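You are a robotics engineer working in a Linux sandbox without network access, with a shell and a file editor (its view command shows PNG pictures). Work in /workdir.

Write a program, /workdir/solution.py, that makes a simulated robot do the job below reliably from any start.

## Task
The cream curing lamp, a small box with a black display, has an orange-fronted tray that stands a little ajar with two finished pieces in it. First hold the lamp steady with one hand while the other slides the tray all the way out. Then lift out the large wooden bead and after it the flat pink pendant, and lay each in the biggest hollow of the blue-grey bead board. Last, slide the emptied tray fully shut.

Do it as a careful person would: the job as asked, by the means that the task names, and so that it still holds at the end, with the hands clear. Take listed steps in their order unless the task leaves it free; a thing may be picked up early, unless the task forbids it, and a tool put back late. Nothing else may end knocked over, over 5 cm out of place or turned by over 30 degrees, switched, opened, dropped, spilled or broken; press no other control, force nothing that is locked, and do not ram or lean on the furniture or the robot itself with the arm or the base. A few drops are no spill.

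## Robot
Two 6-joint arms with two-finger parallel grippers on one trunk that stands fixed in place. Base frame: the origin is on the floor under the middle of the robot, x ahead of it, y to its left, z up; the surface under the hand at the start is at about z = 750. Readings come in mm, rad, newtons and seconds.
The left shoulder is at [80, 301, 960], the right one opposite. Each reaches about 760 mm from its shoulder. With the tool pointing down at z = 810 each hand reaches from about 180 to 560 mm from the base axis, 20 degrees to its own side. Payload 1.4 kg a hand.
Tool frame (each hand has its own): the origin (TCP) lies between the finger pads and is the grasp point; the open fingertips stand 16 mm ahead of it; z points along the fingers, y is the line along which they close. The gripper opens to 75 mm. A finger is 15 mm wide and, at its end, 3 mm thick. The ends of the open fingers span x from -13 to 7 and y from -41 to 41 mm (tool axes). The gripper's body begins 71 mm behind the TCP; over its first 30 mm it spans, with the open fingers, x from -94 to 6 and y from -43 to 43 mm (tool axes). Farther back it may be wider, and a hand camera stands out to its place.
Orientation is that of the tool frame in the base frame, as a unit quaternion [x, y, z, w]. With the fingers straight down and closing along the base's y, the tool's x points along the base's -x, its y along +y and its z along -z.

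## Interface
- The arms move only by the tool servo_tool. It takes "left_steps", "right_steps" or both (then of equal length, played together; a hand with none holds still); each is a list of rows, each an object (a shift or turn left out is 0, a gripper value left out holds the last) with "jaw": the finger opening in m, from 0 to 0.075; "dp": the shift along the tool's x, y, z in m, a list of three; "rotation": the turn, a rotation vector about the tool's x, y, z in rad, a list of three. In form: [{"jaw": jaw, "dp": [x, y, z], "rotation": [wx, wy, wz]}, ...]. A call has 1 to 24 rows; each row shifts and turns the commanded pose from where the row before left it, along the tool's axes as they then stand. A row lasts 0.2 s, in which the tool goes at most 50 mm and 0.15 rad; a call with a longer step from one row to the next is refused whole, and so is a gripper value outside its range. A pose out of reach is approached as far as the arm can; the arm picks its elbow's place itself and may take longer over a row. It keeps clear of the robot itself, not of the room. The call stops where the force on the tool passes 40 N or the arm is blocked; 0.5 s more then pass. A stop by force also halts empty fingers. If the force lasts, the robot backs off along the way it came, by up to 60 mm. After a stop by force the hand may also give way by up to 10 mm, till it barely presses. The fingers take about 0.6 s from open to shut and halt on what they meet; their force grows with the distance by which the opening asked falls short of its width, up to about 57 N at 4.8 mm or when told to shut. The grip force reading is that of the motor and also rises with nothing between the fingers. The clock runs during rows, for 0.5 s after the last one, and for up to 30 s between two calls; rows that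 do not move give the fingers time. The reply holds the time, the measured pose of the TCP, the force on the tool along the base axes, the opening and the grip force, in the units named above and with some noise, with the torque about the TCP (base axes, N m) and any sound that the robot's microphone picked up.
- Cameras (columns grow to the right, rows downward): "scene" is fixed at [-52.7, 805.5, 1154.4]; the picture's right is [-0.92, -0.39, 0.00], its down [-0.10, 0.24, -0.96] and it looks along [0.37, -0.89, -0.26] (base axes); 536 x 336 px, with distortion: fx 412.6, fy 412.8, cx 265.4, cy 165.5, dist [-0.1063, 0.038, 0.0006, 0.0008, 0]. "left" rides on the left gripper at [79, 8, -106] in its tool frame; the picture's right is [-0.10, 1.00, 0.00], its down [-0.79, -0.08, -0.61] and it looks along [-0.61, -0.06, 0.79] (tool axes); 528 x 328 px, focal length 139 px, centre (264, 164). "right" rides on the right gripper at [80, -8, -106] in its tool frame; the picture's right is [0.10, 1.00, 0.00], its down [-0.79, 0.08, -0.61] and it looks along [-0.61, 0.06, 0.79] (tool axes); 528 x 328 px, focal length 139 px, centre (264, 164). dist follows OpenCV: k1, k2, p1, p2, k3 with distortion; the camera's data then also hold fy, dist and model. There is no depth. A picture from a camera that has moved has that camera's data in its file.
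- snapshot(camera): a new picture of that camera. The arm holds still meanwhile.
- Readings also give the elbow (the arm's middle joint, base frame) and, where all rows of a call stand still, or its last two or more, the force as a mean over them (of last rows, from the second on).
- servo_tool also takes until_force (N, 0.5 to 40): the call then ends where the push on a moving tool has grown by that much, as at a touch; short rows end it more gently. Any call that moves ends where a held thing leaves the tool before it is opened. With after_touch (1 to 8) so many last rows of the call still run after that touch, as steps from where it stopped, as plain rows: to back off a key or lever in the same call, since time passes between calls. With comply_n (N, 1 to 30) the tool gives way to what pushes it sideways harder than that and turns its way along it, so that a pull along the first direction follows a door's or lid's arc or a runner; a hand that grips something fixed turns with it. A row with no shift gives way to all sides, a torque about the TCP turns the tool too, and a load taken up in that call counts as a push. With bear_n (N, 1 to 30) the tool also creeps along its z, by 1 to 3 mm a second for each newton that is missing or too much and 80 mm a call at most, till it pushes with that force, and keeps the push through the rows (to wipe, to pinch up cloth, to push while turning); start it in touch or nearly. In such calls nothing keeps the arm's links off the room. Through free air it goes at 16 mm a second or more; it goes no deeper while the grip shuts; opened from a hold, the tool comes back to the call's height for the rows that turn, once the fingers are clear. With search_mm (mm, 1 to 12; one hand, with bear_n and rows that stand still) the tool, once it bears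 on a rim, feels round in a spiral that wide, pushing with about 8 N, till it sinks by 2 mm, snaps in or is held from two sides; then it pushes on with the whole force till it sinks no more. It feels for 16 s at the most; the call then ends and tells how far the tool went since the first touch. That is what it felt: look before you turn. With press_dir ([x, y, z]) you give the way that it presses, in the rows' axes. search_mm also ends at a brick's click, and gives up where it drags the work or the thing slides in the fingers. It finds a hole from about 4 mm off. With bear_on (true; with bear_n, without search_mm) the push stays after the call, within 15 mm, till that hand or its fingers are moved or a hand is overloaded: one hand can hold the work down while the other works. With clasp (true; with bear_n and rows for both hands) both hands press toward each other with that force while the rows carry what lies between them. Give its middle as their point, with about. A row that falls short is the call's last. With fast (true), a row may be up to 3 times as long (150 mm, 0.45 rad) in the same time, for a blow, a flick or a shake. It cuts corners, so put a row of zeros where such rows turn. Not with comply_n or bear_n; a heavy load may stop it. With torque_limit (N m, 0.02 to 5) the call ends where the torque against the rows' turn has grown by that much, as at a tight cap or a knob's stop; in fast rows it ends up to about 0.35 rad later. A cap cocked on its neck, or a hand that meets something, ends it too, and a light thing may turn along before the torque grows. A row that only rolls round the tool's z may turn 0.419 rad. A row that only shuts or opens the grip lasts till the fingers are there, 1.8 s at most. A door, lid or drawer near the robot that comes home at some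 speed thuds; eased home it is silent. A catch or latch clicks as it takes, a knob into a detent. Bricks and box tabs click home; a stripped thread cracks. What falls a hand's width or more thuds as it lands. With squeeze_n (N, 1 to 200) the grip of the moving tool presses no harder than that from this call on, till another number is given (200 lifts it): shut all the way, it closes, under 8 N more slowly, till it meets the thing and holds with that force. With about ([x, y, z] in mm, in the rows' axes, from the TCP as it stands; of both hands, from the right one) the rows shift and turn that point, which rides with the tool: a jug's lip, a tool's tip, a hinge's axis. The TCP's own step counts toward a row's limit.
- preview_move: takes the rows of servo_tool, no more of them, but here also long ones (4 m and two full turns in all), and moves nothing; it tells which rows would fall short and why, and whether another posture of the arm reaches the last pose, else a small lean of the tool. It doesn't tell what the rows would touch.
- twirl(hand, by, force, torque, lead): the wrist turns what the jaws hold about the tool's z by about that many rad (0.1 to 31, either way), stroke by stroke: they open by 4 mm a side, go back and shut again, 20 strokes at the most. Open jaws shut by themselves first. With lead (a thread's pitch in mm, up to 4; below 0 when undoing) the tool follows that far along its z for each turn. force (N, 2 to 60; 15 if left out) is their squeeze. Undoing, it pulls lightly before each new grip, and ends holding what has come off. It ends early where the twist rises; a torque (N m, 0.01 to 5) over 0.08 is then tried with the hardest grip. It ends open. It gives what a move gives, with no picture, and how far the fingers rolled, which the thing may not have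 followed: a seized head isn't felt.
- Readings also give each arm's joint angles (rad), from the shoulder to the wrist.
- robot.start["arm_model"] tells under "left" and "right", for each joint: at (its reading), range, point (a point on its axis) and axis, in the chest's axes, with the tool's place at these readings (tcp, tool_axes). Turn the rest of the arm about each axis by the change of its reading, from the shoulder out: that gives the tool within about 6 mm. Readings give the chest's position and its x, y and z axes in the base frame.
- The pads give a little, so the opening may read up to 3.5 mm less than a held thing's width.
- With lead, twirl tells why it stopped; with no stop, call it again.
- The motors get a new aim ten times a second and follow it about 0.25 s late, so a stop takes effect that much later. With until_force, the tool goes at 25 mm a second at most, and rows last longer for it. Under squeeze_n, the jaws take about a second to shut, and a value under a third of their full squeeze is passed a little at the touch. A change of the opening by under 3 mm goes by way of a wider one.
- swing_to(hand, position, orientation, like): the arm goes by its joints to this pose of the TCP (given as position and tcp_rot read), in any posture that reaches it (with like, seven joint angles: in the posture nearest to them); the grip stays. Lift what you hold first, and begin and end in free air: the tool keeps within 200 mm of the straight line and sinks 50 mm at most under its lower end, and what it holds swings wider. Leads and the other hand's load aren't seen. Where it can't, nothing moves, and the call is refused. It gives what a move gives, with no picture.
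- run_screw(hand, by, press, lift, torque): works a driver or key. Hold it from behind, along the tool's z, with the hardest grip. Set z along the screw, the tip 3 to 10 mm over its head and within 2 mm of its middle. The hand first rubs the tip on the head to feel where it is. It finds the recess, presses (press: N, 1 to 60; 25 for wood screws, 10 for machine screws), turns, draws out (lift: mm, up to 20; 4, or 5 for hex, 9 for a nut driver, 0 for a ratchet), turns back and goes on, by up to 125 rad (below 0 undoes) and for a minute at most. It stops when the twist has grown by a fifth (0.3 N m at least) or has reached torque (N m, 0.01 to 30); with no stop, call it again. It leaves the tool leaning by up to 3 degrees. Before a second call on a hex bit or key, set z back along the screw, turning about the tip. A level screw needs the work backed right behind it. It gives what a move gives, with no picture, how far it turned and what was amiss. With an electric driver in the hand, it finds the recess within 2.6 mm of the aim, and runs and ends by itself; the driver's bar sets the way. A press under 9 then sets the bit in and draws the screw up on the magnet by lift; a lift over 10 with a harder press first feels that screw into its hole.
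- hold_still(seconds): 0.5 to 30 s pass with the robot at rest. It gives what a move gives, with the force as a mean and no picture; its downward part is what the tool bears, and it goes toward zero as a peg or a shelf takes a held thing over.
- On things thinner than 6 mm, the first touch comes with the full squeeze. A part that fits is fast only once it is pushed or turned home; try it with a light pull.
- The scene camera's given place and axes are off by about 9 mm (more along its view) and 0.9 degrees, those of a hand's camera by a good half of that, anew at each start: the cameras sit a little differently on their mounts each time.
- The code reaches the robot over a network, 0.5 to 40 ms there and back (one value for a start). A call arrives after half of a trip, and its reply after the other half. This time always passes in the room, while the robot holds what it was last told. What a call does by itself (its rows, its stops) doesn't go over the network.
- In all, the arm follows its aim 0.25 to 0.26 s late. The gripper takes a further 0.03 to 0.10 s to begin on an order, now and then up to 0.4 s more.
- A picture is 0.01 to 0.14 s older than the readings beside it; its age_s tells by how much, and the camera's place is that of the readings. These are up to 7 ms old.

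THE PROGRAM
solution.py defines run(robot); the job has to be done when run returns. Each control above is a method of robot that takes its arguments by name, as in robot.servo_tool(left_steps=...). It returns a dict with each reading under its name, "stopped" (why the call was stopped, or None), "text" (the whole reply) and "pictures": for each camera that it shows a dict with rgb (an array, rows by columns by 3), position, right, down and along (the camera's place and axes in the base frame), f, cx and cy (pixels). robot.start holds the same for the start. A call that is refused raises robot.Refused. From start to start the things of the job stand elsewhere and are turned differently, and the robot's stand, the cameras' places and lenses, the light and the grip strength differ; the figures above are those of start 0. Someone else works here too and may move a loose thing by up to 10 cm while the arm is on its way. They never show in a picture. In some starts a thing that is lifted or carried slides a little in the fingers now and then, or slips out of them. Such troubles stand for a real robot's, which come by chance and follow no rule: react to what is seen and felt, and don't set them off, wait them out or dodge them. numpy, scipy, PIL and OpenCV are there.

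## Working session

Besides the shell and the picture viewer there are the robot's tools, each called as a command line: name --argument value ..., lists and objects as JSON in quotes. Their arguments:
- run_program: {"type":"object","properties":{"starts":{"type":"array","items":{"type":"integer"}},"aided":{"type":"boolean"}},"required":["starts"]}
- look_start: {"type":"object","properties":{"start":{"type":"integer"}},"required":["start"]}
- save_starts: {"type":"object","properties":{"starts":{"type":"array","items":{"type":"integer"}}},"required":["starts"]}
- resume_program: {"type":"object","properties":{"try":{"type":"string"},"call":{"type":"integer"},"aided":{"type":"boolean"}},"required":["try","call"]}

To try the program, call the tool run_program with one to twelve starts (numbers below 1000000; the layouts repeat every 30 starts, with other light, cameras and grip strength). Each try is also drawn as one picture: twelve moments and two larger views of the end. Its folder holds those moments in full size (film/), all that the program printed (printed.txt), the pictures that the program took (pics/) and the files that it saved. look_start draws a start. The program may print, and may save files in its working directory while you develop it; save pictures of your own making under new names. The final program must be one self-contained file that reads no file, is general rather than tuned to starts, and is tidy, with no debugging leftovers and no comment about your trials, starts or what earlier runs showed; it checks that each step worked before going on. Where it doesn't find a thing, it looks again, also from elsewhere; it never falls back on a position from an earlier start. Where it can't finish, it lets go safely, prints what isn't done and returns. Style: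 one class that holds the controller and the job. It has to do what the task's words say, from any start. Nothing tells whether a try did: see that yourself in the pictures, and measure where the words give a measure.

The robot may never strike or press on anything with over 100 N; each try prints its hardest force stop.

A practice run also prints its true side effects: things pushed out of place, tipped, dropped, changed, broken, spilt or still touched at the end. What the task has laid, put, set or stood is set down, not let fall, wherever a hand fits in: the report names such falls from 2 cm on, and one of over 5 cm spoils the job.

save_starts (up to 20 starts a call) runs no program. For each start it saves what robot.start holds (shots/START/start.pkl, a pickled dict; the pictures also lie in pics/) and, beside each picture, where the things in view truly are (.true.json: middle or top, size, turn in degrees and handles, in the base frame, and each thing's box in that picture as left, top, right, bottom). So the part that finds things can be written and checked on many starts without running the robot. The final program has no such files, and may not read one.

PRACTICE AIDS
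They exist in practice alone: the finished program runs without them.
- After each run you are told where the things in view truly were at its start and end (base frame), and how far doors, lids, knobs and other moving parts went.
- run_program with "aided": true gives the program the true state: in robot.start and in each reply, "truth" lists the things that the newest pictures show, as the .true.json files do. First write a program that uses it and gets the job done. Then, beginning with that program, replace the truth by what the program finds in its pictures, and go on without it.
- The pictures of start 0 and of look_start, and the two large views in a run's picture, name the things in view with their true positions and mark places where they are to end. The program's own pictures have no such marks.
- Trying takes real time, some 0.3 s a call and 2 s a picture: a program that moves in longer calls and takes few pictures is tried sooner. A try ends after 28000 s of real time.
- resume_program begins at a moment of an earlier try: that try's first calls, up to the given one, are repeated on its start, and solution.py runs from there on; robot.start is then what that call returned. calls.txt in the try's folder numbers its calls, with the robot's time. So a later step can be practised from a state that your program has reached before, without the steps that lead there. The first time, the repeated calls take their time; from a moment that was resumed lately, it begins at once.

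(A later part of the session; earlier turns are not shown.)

run_program --starts '[0,27,12]' --aided true

```text
start 0: the program ran to its end; ended at 123 s after 66 calls; force stops 0; side effects: none; picture: runs/009_start0/film.png
truly, at the start (base frame, mm): uv resin lamp middle [414.0, 198.0, 790.0], turned -105.0 degrees; uv lamp tray middle [374.0, 209.0, 768.0], slid to 20.0 (shut 0.0, open 95.0); large wooden bead middle [379.0, 230.0, 771.0], turned -106.0 degrees; near bead board big well top [577.0, -124.0, 754.0], turned -109.0 degrees; resin pendant middle [375.0, 193.0, 766.0], turned -106.0 degrees; uv lamp start key middle [375.0, 167.0, 829.0], slid to -0.0 (shut 0.0, open 2.0); uv resin lamp plug middle [488.0, 317.0, 771.0], turned -94.0 degrees; uv resin lamp cord middle [481.0, 290.0, 763.0]; white triangle scoop middle [526.0, -6.0, 770.0], turned 97.0 degrees; near bead board middle [535.0, -109.0, 757.0], turned -109.0 degrees; resin pendant middle [563.0, 354.0, 752.0], turned -60.0 degrees; clear elastic spool middle [485.0, -196.0, 770.0], turned -110.0 degrees; metal bangle middle [575.0, 260.0, 753.0], turned -90.0 degrees; resin pendant middle [573.0, 389.0, 752.0], turned -85.0 degrees
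truly, at the end (base frame, mm): uv resin lamp middle [414.0, 198.0, 790.0], turned -105.0 degrees; uv lamp tray middle [301.0, 229.0, 768.0], slid to 95.0 (shut 0.0, open 95.0); large wooden bead middle [307.0, 250.0, 771.0], turned -106.0 degrees; near bead board big well top [577.0, -124.0, 754.0], turned -109.0 degrees; resin pendant middle [302.0, 213.0, 766.0], turned -105.0 degrees; uv lamp start key middle [375.0, 167.0, 829.0], slid to -0.0 (shut 0.0, open 2.0); uv resin lamp plug middle [488.0, 317.0, 771.0], turned -94.0 degrees; uv resin lamp cord middle [481.0, 290.0, 763.0]; metal bangle middle [575.0, 260.0, 753.0], turned -90.0 degrees; resin pendant middle [563.0, 354.0, 752.0], turned -60.0 degrees; resin pendant middle [573.0, 389.0, 752.0], turned -85.0 degrees; white triangle scoop middle [526.0, -6.0, 770.0], turned 97.0 degrees; lid middle [555.0, -475.0, 815.0], turned -90.0 degrees; lid middle [555.0, -550.0, 815.0], turned -90.0 degrees; jar of blue pony beads middle [555.0, -475.0, 784.0], turned -90.0 degrees; cleaner start key middle [725.0, 258.0, 801.0], slid to -0.0 (shut 0.0, open 2.0)
truly, parts that move: uv lamp tray slides from 0 (shut) to 95 (open) mm: 20 at the start, 20 to 95 on the way, 95 at the end; uv lamp start key slides from 0 (shut) to 2 (open) mm: -0 at the start, -0 to -0 on the way, -0 at the end; dial turns from 0 (shut) to 355 (open) degrees: 0 at the start, 0 to 0 on the way, 0 at the end; hair claw jaw turns from 0 (shut) to 38 (open) degrees: -0 at the start, -0 to -0 on the way, -0 at the end; cleaner start key slides from 0 (shut) to 2 (open) mm: -0 at the start, -0 to -0 on the way, -0 at the end; cleaner lid turns from 0 (shut) to 102 (open) degrees: -0 at the start, -0 to -0 on the way, -0 at the end
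  0.4] slant 25.4 w 40.0
[40 t49] slid right miss(lamp axes) [-0.6 -4.8  2.3] F [-7.6  2.2 -1.6] slant 25.3 w 40.0
[42 t50] leaned right miss(lamp axes) [-1.5  0.5 -0.2] F [ 2.9  1.2 -0.9] slant 25.3 w 40.0
[44 t50] see right lamp OK 0.57/46/0.77/d3 0.61/49/0.78/d14 trav None 95.0
[45 t50] travel 95.0
[53 t67] see left lamp OK 0.97/76/0.92/d4 trav 96.0 95.0
[56 t69] see left lamp OK 0.94/67/0.00/d4 trav 95.5 95.0
[60 t76] see right lamp OK 0.87/74/0.92/d4 trav 95.3 95.0
[63 t77] see right lamp OK 0.89/75/0.90/d7 trav 95.9 95.0
[65 t77] shut plan 0.5 left [-23.6  37.2  -3.1   0.2  -0.3   0.1   0. ]
[65 t77] shut plan 1.0 right [31.  37.2 -2.9  0.3 -0.4  0.3  0.2]
[68 t87] see left lamp OK 0.59/52/0.92/d8 0.58/51/0.92/d8 trav 97.9 95.0
  !! 70 servo_tool None ["left hand out of reach, approached as far as the arm can: row 3 (row 3: the arm would meet the robot's body; short by 9.0 mm and 0.0 rad)", "left joints allow a turn about the tool's z of: [1.222, -0.349]"]
[78 t103] slid left miss(lamp axes) [-12.  13. -25.] F [ 1.1 -2.9  0.4] slant 22.2 w 0.0
[80 t106] leaned left miss(lamp axes) [-12.4   9.5 -24.1] F [ 0.9 -4.8  1.8] slant 22.2 w 0.0
[82 t106] see left lamp OK 0.86/70/0.89/d8 trav 96.1 95.0
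[83 t106] travel 96.1
[84 t108] slid left miss(lamp axes) [-11.7  13.1 -25.8] F [ 2.2 -0.2  2.8] slant 22.2 w 0.0
[86 t111] leaned left miss(lamp axes) [-11.   -0.1 -25.8] F [ 0.9 -1.   2.1] slant 22.2 w 0.0
[88 t111] see left lamp OK 0.87/65/0.89/d3 trav 96.5 95.0
[89 t111] travel 96.5
[90 t113] slid left miss(lamp axes) [-14.9  10.7 -26.3] F [1.3 0.1 2.3] slant 22.2 w 0.0
[92 t117] leaned left miss(lamp axes) [-12.   -4.8 -22.8] F [ 1.6 -2.7  2.4] slant 22.2 w 0.0
[94 t117] see left lamp OK 0.82/55/0.89/d2 trav 96.2 95.0
[95 t117] travel 96.2
Traceback (most recent call last):
  File "solution.py", line 1058, in run
    try: dev_main(J)
         ~~~~~~~~^^^
  File "solution.py", line 1068, in dev_main
    J.shut_tray()
    ~~~~~~~~~~~^^
  File "solution.py", line 1023, in shut_tray
    self.inspect(hand, "lamp")
    ~~~~~~~~~~~~^^^^^^^^^^^^^^
  File "solution.py", line 825, in inspect
    view = self.look_at(hand, carry(self.frame(thing), middle), distance + 40 * (thing == "board"), eyes)
  File "solution.py", line 815, in look_at
    self.go(hand, goal(*best), jaw=75)
    ~~~~~~~^^^^^^^^^^^^^^^^^^^^^^^^^^^
  File "solution.py", line 743, in go
    raise RuntimeError(f"the {hand} hand fell short of its goal")
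RuntimeError: the left hand fell short of its goal

start 27: the program ran to its end; ended at 45 s after 24 calls; force stops 0; side effects: none; picture: runs/009_start27/film.png
truly, at the start (base frame, mm): uv resin lamp middle [322.0, -11.0, 790.0], turned 153.0 degrees; uv lamp tray middle [341.0, 27.0, 768.0], slid to 20.0 (shut 0.0, open 95.0); large wooden bead middle [361.0, 17.0, 771.0], turned 153.0 degrees; near bead board big well top [274.0, -395.0, 754.0], turned -180.0 degrees; resin pendant middle [325.0, 29.0, 766.0], turned 153.0 degrees; uv lamp start key middle [300.0, 34.0, 829.0], slid to -0.0 (shut 0.0, open 2.0); uv resin lamp plug middle [281.0, -137.0, 771.0], turned -134.0 degrees; white triangle scoop middle [368.0, -307.0, 770.0], turned 26.0 degrees; uv resin lamp cord middle [303.0, -133.0, 770.0]; near bead board middle [274.0, -350.0, 757.0], turned -180.0 degrees; clear elastic spool middle [175.0, -332.0, 770.0], turned 180.0 degrees; metal bangle middle [555.0, -117.0, 753.0], turned -135.0 degrees; cleaner start key middle [660.0, -224.0, 801.0], slid to -0.0 (shut 0.0, open 2.0); pouch drawstring middle [211.0, -540.0, 753.0]; long steel tweezers middle [530.0, -531.0, 780.0], turned 2.0 degrees; resin pendant middle [613.0, -41.0, 752.0], turned -105.0 degrees
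truly, at the end (base frame, mm): uv resin lamp middle [322.0, -11.0, 790.0], turned 153.0 degrees; uv lamp tray middle [341.0, 27.0, 768.0], slid to 20.0 (shut 0.0, open 95.0); large wooden bead middle [361.0, 17.0, 771.0], turned 153.0 degrees; near bead board big well top [274.0, -395.0, 754.0], turned -180.0 degrees; resin pendant middle [325.0, 29.0, 766.0], turned 153.0 degrees; uv lamp start key middle [300.0, 34.0, 829.0], slid to -0.0 (shut 0.0, open 2.0); clear elastic spool middle [175.0, -332.0, 770.0], turned 180.0 degrees; near bead board middle [274.0, -350.0, 757.0], turned -180.0 degrees; pouch drawstring middle [211.0, -540.0, 753.0]; hair claw jaw middle [142.0, -532.0, 767.0], turned to -0.0 degrees (shut 0.0, open 38.0); white triangle scoop middle [368.0, -307.0, 770.0], turned 26.0 degrees; orange segment hair claw middle [144.0, -530.0, 757.0], turned -135.0 degrees; cotton drawstring pouch middle [143.0, -543.0, 752.0], its own corners [[133.0, -467.0, 756.0], [65.0, -538.0, 756.0], [144.0, -616.0, 750.0], [211.0, -556.0, 752.0]], 100% lying open; pouch drawstring middle [124.0, -614.0, 752.0]; uv resin lamp plug middle [281.0, -137.0, 771.0], turned -134.0 degrees; lid middle [21.0, -622.0, 815.0], turned -135.0 degrees
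truly, parts that move: uv lamp tray slides from 0 (shut) to 95 (open) mm: 20 at the start, 20 to 20 on the way, 20 at the end; uv lamp start key slides from 0 (shut) to 2 (open) mm: -0 at the start, -0 to -0 on the way, -0 at the end; cleaner start key slides from 0 (shut) to 2 (open) mm: -0 at the start, -0 to -0 on the way, -0 at the end; cleaner lid turns from 0 (shut) to 102 (open) degrees: -0 at the start, -0 to -0 on the way, -0 at the end; tweezer arm turns from 0 (shut) to 8 (open) degrees: -0 at the start, -0 to -0 on the way, -0 at the end; hair claw jaw turns from 0 (shut) to 38 (open) degrees: -0 at the start, -0 to -0 on the way, -0 at the end
[0 t0] see scene lamp OK 0.69/60/0.93/d0 trav 20.9 20.0
[1 t0] see right lamp OK 0.08/6/-0.33/d4 0.77/67/0.94/d3 trav 22.0 20.0
[2 t0] see left lamp OK 0.82/71/0.92/d1 trav 20.6 20.0
[3 t0] see scene board -- 0.61/14/0.00/d0 trav None 20.0
[4 t0] see right board -- 0.33/14/0.00/d0 trav None 20.0
[5 t0] see left board -- 0.14/7/0.10/d0 trav None 20.0
[11 t9] see right board -- 0.27/19/-0.02/d0 trav None 20.0
[14 t12] see right board -- 0.63/13/0.00/d0 trav None 20.0
[18 t17] see left board -- 0.23/18/0.16/d0 trav None 20.0
[22 t24] see right board -- 0.18/19/-0.11/d0 trav None 20.0
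[26 t30] see left board -- 0.75/10/0.00/d0 trav None 20.0
[30 t36] see right board -- 0.39/40/0.11/d0 trav None 20.0
[34 t42] see left board -- 0.21/10/0.00/d0 trav None 20.0
[37 t45] see left board -- 0.69/29/0.13/d0 trav None 20.0
Traceback (most recent call last):
  File "solution.py", line 1058, in run
    try: dev_main(J)
         ~~~~~~~~^^^
  File "solution.py", line 1062, in dev_main
    J.find_things(); J.say('lamp',J.state[30:33],J.state[33:36]/DEG,'board',J.state[36:39],J.state[39:]/DEG)
    ~~~~~~~~~~~~~^^
  File "solution.py", line 850, in find_things
    self.survey("board")
    ~~~~~~~~~~~^^^^^^^^^
  File "solution.py", line 843, in survey
    raise RuntimeError(f"the {thing} was not found")
RuntimeError: the board was not found

start 12: the program ran to its end; ended at 107 s after 58 calls; force stops 0; side effects: none; picture: runs/009_start12/film.png
truly, at the start (base frame, mm): uv resin lamp middle [586.0, 96.0, 790.0], turned -151.0 degrees; uv lamp tray middle [566.0, 132.0, 768.0], slid to 20.0 (shut 0.0, open 95.0); large wooden bead middle [585.0, 143.0, 771.0], turned -151.0 degrees; near bead board big well top [573.0, -206.0, 754.0], turned -39.0 degrees; resin pendant middle [555.0, 121.0, 766.0], turned -151.0 degrees; white triangle scoop middle [445.0, -213.0, 770.0], turned 167.0 degrees; uv lamp start key middle [537.0, 103.0, 829.0], slid to -0.0 (shut 0.0, open 2.0); near bead board middle [545.0, -240.0, 757.0], turned -39.0 degrees; hair claw jaw middle [425.0, -390.0, 767.0], turned to -0.0 degrees (shut 0.0, open 38.0); orange segment hair claw middle [427.0, -389.0, 757.0], turned -135.0 degrees; cotton drawstring pouch middle [426.0, -402.0, 752.0], its own corners [[416.0, -325.0, 756.0], [348.0, -396.0, 756.0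], [427.0, -475.0, 750.0], [494.0, -415.0, 752.0]], 100% lying open; lid middle [304.0, -481.0, 815.0], turned -135.0 degrees; clear elastic spool middle [609.0, -317.0, 770.0], turned -40.0 degrees; jar of blue pony beads middle [304.0, -481.0, 784.0], turned -135.0 degrees; pouch drawstring middle [407.0, -472.0, 752.0]
truly, at the end (base frame, mm): uv resin lamp middle [586.0, 96.0, 790.0], turned -151.0 degrees; uv lamp tray middle [576.0, 115.0, 768.0], slid to -0.0 (shut 0.0, open 95.0); near bead board big well top [573.0, -206.0, 754.0], turned -39.0 degrees; uv lamp start key middle [537.0, 103.0, 829.0], slid to -0.0 (shut 0.0, open 2.0); lid middle [304.0, -481.0, 815.0], turned -135.0 degrees; lid middle [251.0, -534.0, 815.0], turned -135.0 degrees; jar of blue pony beads middle [304.0, -481.0, 784.0], turned -135.0 degrees; uv resin lamp cord middle [720.0, 109.0, 768.0]; jar of lilac round beads middle [251.0, -534.0, 784.0], turned -135.0 degrees; teaspoon middle [318.0, -551.0, 757.0], turned -131.0 degrees; hair claw jaw middle [425.0, -390.0, 767.0], turned to -0.0 degrees (shut 0.0, open 38.0); pouch drawstring middle [407.0, -472.0, 752.0]; cotton drawstring pouch middle [426.0, -402.0, 752.0], its own corners [[416.0, -325.0, 756.0], [348.0, -396.0, 756.0], [427.0, -475.0, 750.0], [494.0, -415.0, 752.0]], 100% lying open; uv resin lamp plug middle [819.0, 129.0, 771.0], turned -133.0 degrees; orange segment hair claw middle [427.0, -389.0, 757.0], turned -135.0 degrees; metal bangle middle [838.0, 25.0, 753.0], turned -135.0 degrees
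truly, parts that move: uv lamp tray slides from 0 (shut) to 95 (open) mm: 20 at the start, -0 to 95 on the way, -0 at the end; uv lamp start key slides from 0 (shut) to 2 (open) mm: -0 at the start, -0 to -0 on the way, -0 at the end; hair claw jaw turns from 0 (shut) to 38 (open) degrees: -0 at the start, -0 to -0 on the way, -0 at the end; cleaner start key slides from 0 (shut) to 2 (open) mm: -0 at the start, -0 to -0 on the way, -0 at the end
[0 t0] see scene lamp OK 0.76/66/0.95/d0 trav 19.9 20.0
[1 t0] see right lamp -- 0.00/0/0.00/d0 trav None 20.0
[2 t0] see left lamp OK 0.68/56/0.91/d1 0.70/57/0.90/d2 trav 21.6 20.0
[3 t0] see scene board -- 0.61/12/0.00/d0 trav None 20.0
[4 t0] see right board -- 0.26/12/0.03/d0 trav None 20.0
[5 t0] see left board -- 0.33/14/-0.01/d0 trav None 20.0
[11 t8] see right board OK 0.87/84/0.44/d0 trav None 20.0
[14 t13] see right board OK 0.82/77/0.54/d2 trav None 20.0
[18 t21] see right lamp OK 0.07/6/-0.16/d9 0.93/82/0.93/d11 trav 19.6 20.0
[22 t29] see left lamp OK 0.51/45/0.69/d4 0.92/80/0.86/d8 trav 19.9 20.0
[23 t29] lamp [587.1 102.8 752.3] [-150.2    0.4    0.2] board [ 549.1 -233.9  749.8] [-38.3   0.1  -0.1]
[23 t29] plan 2.6 left [ 3.9  8.4  3.1  0.2 -0.1  0. ] [37.2 26.1 93.5] 0.6
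[26 t39] see right lamp OK 0.85/75/0.90/d2 trav 20.2 20.0
[29 t42] hold right miss(lamp axes) [-2.2 -0.8  1.6] F [-2.5  1.1  7.3] slant 34.4 w 0.0
[32 t45] see left lamp OK 0.92/61/0.56/d9 trav 20.1 20.0
[35 t47] see left lamp OK 0.83/45/0.85/d4 trav 20.0 20.0
[38 t49] hook left miss(lamp axes) [-0.2  0.7 -0.5] F [-1.1  1.2  2.6] slant 10.9 w 40.0
[40 t53] slid left miss(lamp axes) [-1.5 -2.8  1.6] F [-5.5  4.7 -1.4] slant 10.5 w 40.0
[42 t54] leaned left miss(lamp axes) [0.2 0.5 0.9] F [-4.4  3.8 -1.6] slant 10.5 w 40.0
[44 t54] see left lamp OK 0.63/53/0.81/d7 0.60/50/0.85/d47 trav None 95.0
[45 t54] travel 95.0
[52 t66] see left lamp OK 0.38/31/0.32/d83 0.87/71/0.93/d39 trav 96.3 95.0
[55 t69] see left lamp OK 0.83/55/0.00/d8 trav 95.4 95.0
[59 t78] see right lamp OK 0.81/65/0.88/d12 trav 96.6 95.0
[62 t80] see right lamp OK 0.82/69/0.89/d3 trav 95.9 95.0
[64 t80] shut plan 0.4 left [-20.1  39.7   3.1   0.1  -0.3  -0.   -0. ]
[64 t80] shut plan 3.7 right [48.  43.  -1.3 -0.2 -0.4  0.1 -0.2]
[67 t89] see left lamp OK 0.84/74/0.89/d7 trav 94.7 95.0
[72 t97] slid left miss(lamp axes) [-1.4  3.6  2.3] F [ 3.6 -3.7  1.3] slant 19.2 w 0.0
[74 t99] leaned left miss(lamp axes) [-0.3 -1.5  1.4] F [ 2.8 -2.9  0.3] slant 19.2 w 0.0
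[76 t99] see left lamp OK 0.71/58/0.86/d8 trav 1.9 1.6
[77 t99] travel 1.9
[78 t100] slid left miss(lamp axes) [-0.2  2.6  4.6] F [-10.    7.7  -2.5] slant 19.2 w 0.0
[80 t101] leaned left miss(lamp axes) [-0.4 -3.4  1.1] F [ 5.8 -6.1  0.4] slant 19.2 w 0.0
[82 t101] see left lamp OK 0.74/59/0.85/d8 trav 0.3 -0.0
[83 t101] travel 0.3
[87 t107] see left lamp OK 0.95/83/0.92/d7 trav -0.2 -0.0
```

```bash
cd /workdir && ls && wc -l src/* && cat mk.sh dev.py m1.py ed.py && cat src/a_head.py src/b_geom.py
```

```text
__pycache__
ba.py
base.py
cam.py
crop.py
dev.py
e1.py
e2.py
e3.py
e4.py
e5.py
ed.py
fb.py
fit.py
g.py
kin.py
m1.py
mk.sh
mont.py
offline.py
pics
runs
shots
solution.py
src
start0
t.py
t1.py
t1b.py
t2.py
t3.py
t4.py
t5.py
tab.py
   53 src/a_head.py
  166 src/b_geom.py
  246 src/c_vision.py
  186 src/d_est.py
  165 src/e_move.py
  212 src/f_tray.py
 1028 total
cat src/[a-y]_*.py dev.py $1 > solution.py; python3 -m py_compile solution.py


import pickle, traceback
np.set_printoptions(suppress=True, precision=1, linewidth=200)
class Logged:
    def __init__(s, r): s.r=r; s.start=r.start; s.Refused=r.Refused; s.log=[('start',{},r.start)]; s.truth={}; s.take(r.start)
    def take(s,r):
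        for t in r.get('truth',[]) or []:
            if t['name']=='resin pendant' and (('resin pendant' not in s.truth and t['centre'][2]<760) or any(np.hypot(*(np.array(t['centre'][:2])-o))<4 for o in s.__dict__.setdefault('others',[]))):
                s.__dict__.setdefault('others',[]).append(np.array(t['centre'][:2])); continue
            if t['name']=='resin pendant' and t['centre'][2]<755 and len(s.log)<2:
                s.__dict__.setdefault('others',[]).append(np.array(t['centre'][:2])); continue
            s.truth[t['name']]=t
    def __getattr__(s,n):
        def f(**k):
            r=getattr(s.r,n)(**k); s.log.append((n,k,r)); s.take(r)
            if r.get('stopped') or 'sound' in r['text'] or 'short' in r['text']: print('  !!',len(s.log)-1,n,r.get('stopped'),[l for l in r['text'].split('\n') if not l.startswith(('left_','right_','chest','time','truth'))][:4])
            return r
        return f
class DevJob(TrayJob):
    def say(s,*a): print('[%d t%.0f]'%(len(s.robot.log)-1,s.readings['time_s']),*[round(float(x),1) if isinstance(x,float) else x for x in a])
    def note(s,view,thing,fit):
        s.say('see',view.camera,thing,'OK' if fit else '--',' '.join('%.2f/%d/%.2f/d%.0f'%(f.quality,f.support,f.likeness,f.d2) for f in s.fits if f is fit or f is s.fits[0]),'trav',fit and fit.travel and float(fit.travel),s.robot.truth.get('uv lamp tray',{}).get('now'))
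        s.robot.log.append(('state',{'thing':thing,'ok':bool(fit)},{'state':s.state.copy(),'eye':s.eye(view)}))
    def note2(s,tag,hand,goal):
        s.say(tag,hand,'miss(lamp axes)',s.miss(hand,goal)@s.frame('lamp')[:3,:3],'F',np.array(s.readings[hand+'_contact_force'])@s.frame('lamp')[:3,:3],'slant',slant(goal)/DEG,'w',s.jaw(hand))
        s.robot.log.append(('note',{'tag':tag,'hand':hand},{'goal':goal,'tool':s.tool(hand),'state':s.state.copy()}))
def run(robot):
    R=Logged(robot); J=DevJob(R)
    try: dev_main(J)
    except Exception: traceback.print_exc(file=__import__('sys').stdout)
    finally: pickle.dump(R.log,open('log.pkl','wb'))
def dev_main(J):
    J.find_things(); J.say('lamp',J.state[30:33],J.state[33:36]/DEG,'board',J.state[36:39],J.state[39:]/DEG)
    J.open_tray()
    for h in HANDS:
        for d in (170,230):
            v=J.look_at(h,carry(J.frame('lamp'),(0,-110,20)),d); J.observe(v,'lamp')
    J.snapshot('scene')
    J.shut_tray()
def sub(f,a,b):
    f='/workdir/src/'+f; s=open(f).read(); assert s.count(a)==1,(f,a,s.count(a)); open(f,'w').write(s.replace(a,b))
def cut(f,a,b,new):
    f='/workdir/src/'+f; s=open(f).read(); i=s.index(a); j=s.index(b,i) if b else len(s); open(f,'w').write(s[:i]+new+s[j:])
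"""Open the curing lamp's tray, lay its bead and pendant in the bead board, and shut it again.

Known outlines (fingers, lamp, board) are fitted to the pictures.  A Kalman filter turns these
fits into the places of the lamp and the board and into the errors of joints and camera mounts.
Hand poses come from a random search over reach and clearance.  Units are mm and rad.
"""
from types import SimpleNamespace

import cv2
import numpy as np
from scipy.ndimage import gaussian_filter1d, map_coordinates
from scipy.spatial.transform import Rotation

DEG = np.pi / 180
TABLE = 750.0
HANDS = ("left", "right")
OTHER = {"left": "right", "right": "left"}
JOINTS = [0, 1, 3, 4, 5, 6]

# The beam that carries the arms, and the post on it.
BEAM = np.array([[-80.0, -420.0, 835.0], [125.0, 420.0, 892.0]])
POST = np.array([[-40.0, -35.0, 892.0], [35.0, 35.0, 1600.0]])

# Lamp frame: on the table under the lamp's middle; the tray slides out along -y.
LAMP_TOP = 79.0
DISPLAY_FRAME = (-50.35, 6.39, -43.34, -16.54)
DISPLAY = (-46.37, 2.33, -39.27, -20.73)
START_KEY = (40.0, -30.0, 9.16)
SCREWS = [(x, y, 3.9) for x in (-63.05, 63.05) for y in (-48.0, 48.0)]
LAMP_BODY = np.array([[-75.0, -60.0, 0.0], [75.0, 60.0, LAMP_TOP]])
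PANEL = np.array([[-64.2, -64.16, 11.8], [64.2, -60.84, 57.1]])
KNOB = np.array([[-8.0, -85.0, 26.0], [8.0, -64.0, 42.0]])
PAN = np.array([[-57.0, -61.0, 11.0], [57.0, 45.0, 20.0]])
TRAY_FLOOR = 14.0
TRAY_STROKE = 95.0

# Board frame: on the table under the board's middle; the hollows lie toward +y.
BOARD_TOP = 15.0
BOARD = (-135.0, 135.0, -93.5, 93.5)
BIG_HOLLOW = (-58.5, 58.5, -1.4, 77.9)
SMALL_HOLLOWS = [(*x, *y) for x in ((-119.5, -63.0), (63.0, 119.5)) for y in ((-1.0, 40.1), (44.7, 86.0))]
GROOVES = (-122.0, 122.0, -74.2, -21.3)
HOLLOW_FLOOR = 4.0

# Height of the fingertips on the way from place to place: above the lamp and the jars.
TRANSIT = TABLE + 108.0
HOOK_JAW = 40.0
# A plan that costs more than this is out of reach or too tight.
COST_LIMIT = 12.0

# Slices of the filter's state.
STATE = {"left joints": slice(0, 6), "right joints": slice(6, 12), "left": slice(12, 18),
         "right": slice(18, 24), "scene": slice(24, 30), "lamp": slice(30, 36), "board": slice(36, 42)}


# ---------------------------------------------------------------- geometry

def pose(x=0.0, y=0.0, z=0.0, yaw=0.0, pitch=0.0, roll=0.0):
    """4x4 poses from numbers or arrays."""
    v = np.stack(np.broadcast_arrays(x, y, z, yaw, pitch, roll), -1).astype(float)
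    frames = np.zeros(v.shape[:-1] + (4, 4))
    turns = Rotation.from_euler("ZYX", v[..., 3:].reshape(-1, 3)).as_matrix()
    frames[..., :3, :3] = turns.reshape(v.shape[:-1] + (3, 3))
    frames[..., :3, 3] = v[..., :3]
    frames[..., 3, 3] = 1.0
    return frames


def from_axes(axes, origin):
    frame = pose(*origin)
    frame[:3, :3] = Rotation.from_matrix(np.transpose(axes)).as_matrix()
    return frame


def from_twist(twist):
    return from_axes(Rotation.from_rotvec(twist[3:6]).as_matrix().T, twist[:3])


def twist_between(a, b):
    """Shift and rotation vector that lead from pose a to pose b, in a's axes."""
    step = np.linalg.solve(a, b)
    return np.r_[step[:3, 3], Rotation.from_matrix(step[:3, :3]).as_rotvec()]


def carry(frame, points):
    """Points given in a frame (or in a stack of frames), expressed in its parent."""
    points = np.asarray(points, float)
    origin = frame[..., :3, 3]
    return points @ np.swapaxes(frame[..., :3, :3], -1, -2) + (origin[..., None, :] if points.ndim > 1 else origin)


def local(frame, points):
    return (np.asarray(points, float) - frame[:3, 3]) @ frame[:3, :3]


def wrap(angle):
    return (angle + np.pi) % (2 * np.pi) - np.pi


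def slid(box, travel):
    return box - [0.0, travel, 0.0]


def box_distance(points, box, rounding=0.0):
    """Signed distance of points from a box with rounded edges."""
    out = np.abs(points - box.mean(0)) - ((box[1] - box[0]) / 2 - rounding)
    return np.linalg.norm(np.maximum(out, 0), axis=-1) + np.minimum(out.max(-1), 0) - rounding


def behind_box(points, eye, box):
    """Whether the box stands between each point and the eye."""
    ray = eye - points + 1e-9
    a, b = (box[0] - points) / ray, (box[1] - points) / ray
    enter, leave = np.minimum(a, b).max(-1), np.maximum(a, b).min(-1)
    return (enter < leave) & (leave > 0.01) & (enter < 1)


# ---------------------------------------------------------------- arms

def arm_model(start, hand):
    model = start["arm_model"][hand]
    chest = from_axes(start["chest axes"], start["chest position"])
    points = carry(chest, np.array(model["point"])[JOINTS])
    axes = np.array(model["axis"])[JOINTS] @ chest[:3, :3].T
    axes /= np.linalg.norm(axes, axis=1, keepdims=True)
    screws = np.zeros((6, 4, 4))
    screws[:, :3, :3] = np.cross(np.eye(3), axes[:, None])
    screws[:, :3, 3] = np.cross(points, axes)
    return SimpleNamespace(at=np.array(model["at"])[JOINTS], limits=np.array(model["range"])[JOINTS].T,
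                           points=points, axes=axes, screws=screws, base=points[0, :2],
                           tool=chest @ from_axes(model["tool_axes"], model["tcp"]))


def forward(arm, q):
    """Tool pose, joint points and joint axes at the angles q (..., 6)."""
    frame = np.broadcast_to(np.eye(4), q.shape[:-1] + (4, 4))
    points, axes = [], []
    for i, screw in enumerate(arm.screws):
        points.append(carry(frame, arm.points[i]))
        axes.append(frame[..., :3, :3] @ arm.axes[i])
        angle = (q[..., i] - arm.at[i])[..., None, None]
        frame = frame @ (np.eye(4) + np.sin(angle) * screw + (1 - np.cos(angle)) * (screw @ screw))
    return frame @ arm.tool, np.stack(points, -2), np.stack(axes, -2)


def inverse(arm, goal, q=None, margin=0.0):
    """Joint angles for tool poses (..., 4, 4), and how far they miss."""
    if q is None:
        wrist = carry(goal, WRIST)[..., :2] - arm.base
        azimuth = np.arctan2(wrist[..., 1], wrist[..., 0])
        roll = wrap(azimuth - np.arctan2(-goal[..., 1, 0], -goal[..., 0, 0]))
        q = np.zeros(azimuth.shape + (6,)) + [0.0, 0.6, 1.3, 1.1, np.pi / 2, 0.0]
        q[..., 0], q[..., 5] = azimuth * arm.axes[0, 2], roll * arm.axes[0, 2]
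    for _ in range(14):
        q = np.clip(q, arm.limits[0] + margin, arm.limits[1] - margin)
        tool, points, axes = forward(arm, q)
        turn = np.cross(tool[..., :3, :3], goal[..., :3, :3], axis=-2).sum(-1) / 2
        error = np.concatenate([goal[..., :3, 3] - tool[..., :3, 3], 200 * turn], -1)
        rows = np.concatenate([np.cross(axes, tool[..., None, :3, 3] - points), 200 * axes], -1)
        step = np.linalg.solve(rows @ np.swapaxes(rows, -1, -2) + 60 * np.eye(6), rows @ error[..., None])[..., 0]
        reached, q = q, q + step / np.maximum(1, np.abs(step).max(-1, keepdims=True) / 0.4)
    return reached, np.linalg.norm(error, axis=-1)


# Tool frame: the wrist centre, and the middle of the rounded fingertips.
WRIST = (-44.0, 0.0, -166.0)
TIP = (1.5, 0.0, 11.0)
TIP_RADIUS = 5.0
# Sections of a finger: z, x of its sloping edge, thickness.
FINGER = np.array([[16, -1, 2.5], [12, -4.2, 3], [4, -11.6, 4.2], [-6, -20.2, 5.8], [-16, -29.3, 8],
                   [-26, -39, 12], [-40, -60, 18], [-50, -90, 23]])
# Spheres (x, y, z, radius) that cover the gripper's body, the wrist and the camera.
HAND_SPHERES = np.array([[x, y, -73, 24] for x in (-72, -44, -16) for y in (-32, 0, 32)]
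                        + [[-44, 0, -115, 35], [-44, 0, -150, 35], [10, 0, -133, 14], [35, 0, -133, 14],
                           [58, 0, -133, 14], [82, 0, -122, 27]], float)


def finger_points(jaw, count=14):
    """Points along the four long edges of both fingers, shaped (2, n, 3)."""
    z = 16 - 66 * np.linspace(0, 1, count) ** 1.5
    slope, thick = (np.interp(-z, -FINGER[:, 0], FINGER[:, i]) for i in (1, 2))
    flat = np.interp(z, [12, 16], [7, 4])
    finger = np.vstack([np.c_[x, jaw / 2 + y, z] for x in (flat, slope) for y in (0 * z, thick)])
    return np.stack([finger, finger * [1, -1, 1]])


def arm_spheres(arm, q):
    """Centres and radii of spheres that cover an arm but for its fingertips."""
    tool, points, axes = forward(arm, q)
    shoulder, elbow, pitch = (points[..., i, :] for i in (1, 2, 3))
    links = [a + t * (b - a) for a, b in ((shoulder, elbow), (elbow, pitch)) for t in (0.25, 0.5, 0.75, 1.0)]
    motors = [carry(tool, WRIST) + reach * axes[..., 4, :] for reach in (0.0, 50.0)]
    centres = np.concatenate([carry(tool, HAND_SPHERES[:, :3]), np.stack(links + motors, -2)], -2)
    return centres, np.r_[HAND_SPHERES[:, 3], [40, 40, 40, 52, 42, 42, 42, 48], 42, 44]


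def tool_pose(x, y, z, yaw, lean=0.0, tilt=0.0, point=TIP):
    """The tool with a point of it at x, y, z: fingers down, camera looking toward yaw, leaning that way."""
    return pose(x, y, z, yaw, -lean, tilt) @ np.diag([-1.0, 1, -1, 1]) @ pose(*(-np.array(point)))


def drawn_back(goal, height):
    """The tool drawn back along its fingers till their tips are at that height."""
    return goal @ pose(z=(height - carry(goal, TIP)[..., 2]) / goal[..., 2, 2])


def slant(goal):
    return np.arccos(np.clip(-goal[..., 2, 2], -1, 1))


def crowding(gap, wanted):
    """Cost of a clearance: none from the wanted gap on, too much at touch."""
    return 1.5 * COST_LIMIT * (np.maximum(wanted - gap, 0) / wanted) ** 2


def sphere_gap(a, b):
    """Least distance between two sets of spheres (centres, radii)."""
    squares = (a[0] ** 2).sum(-1)[..., None] + (b[0] ** 2).sum(-1) - 2 * a[0] @ b[0].T
    return (np.sqrt(np.maximum(squares, 0)) - a[1][:, None] - b[1]).min((-1, -2))
```

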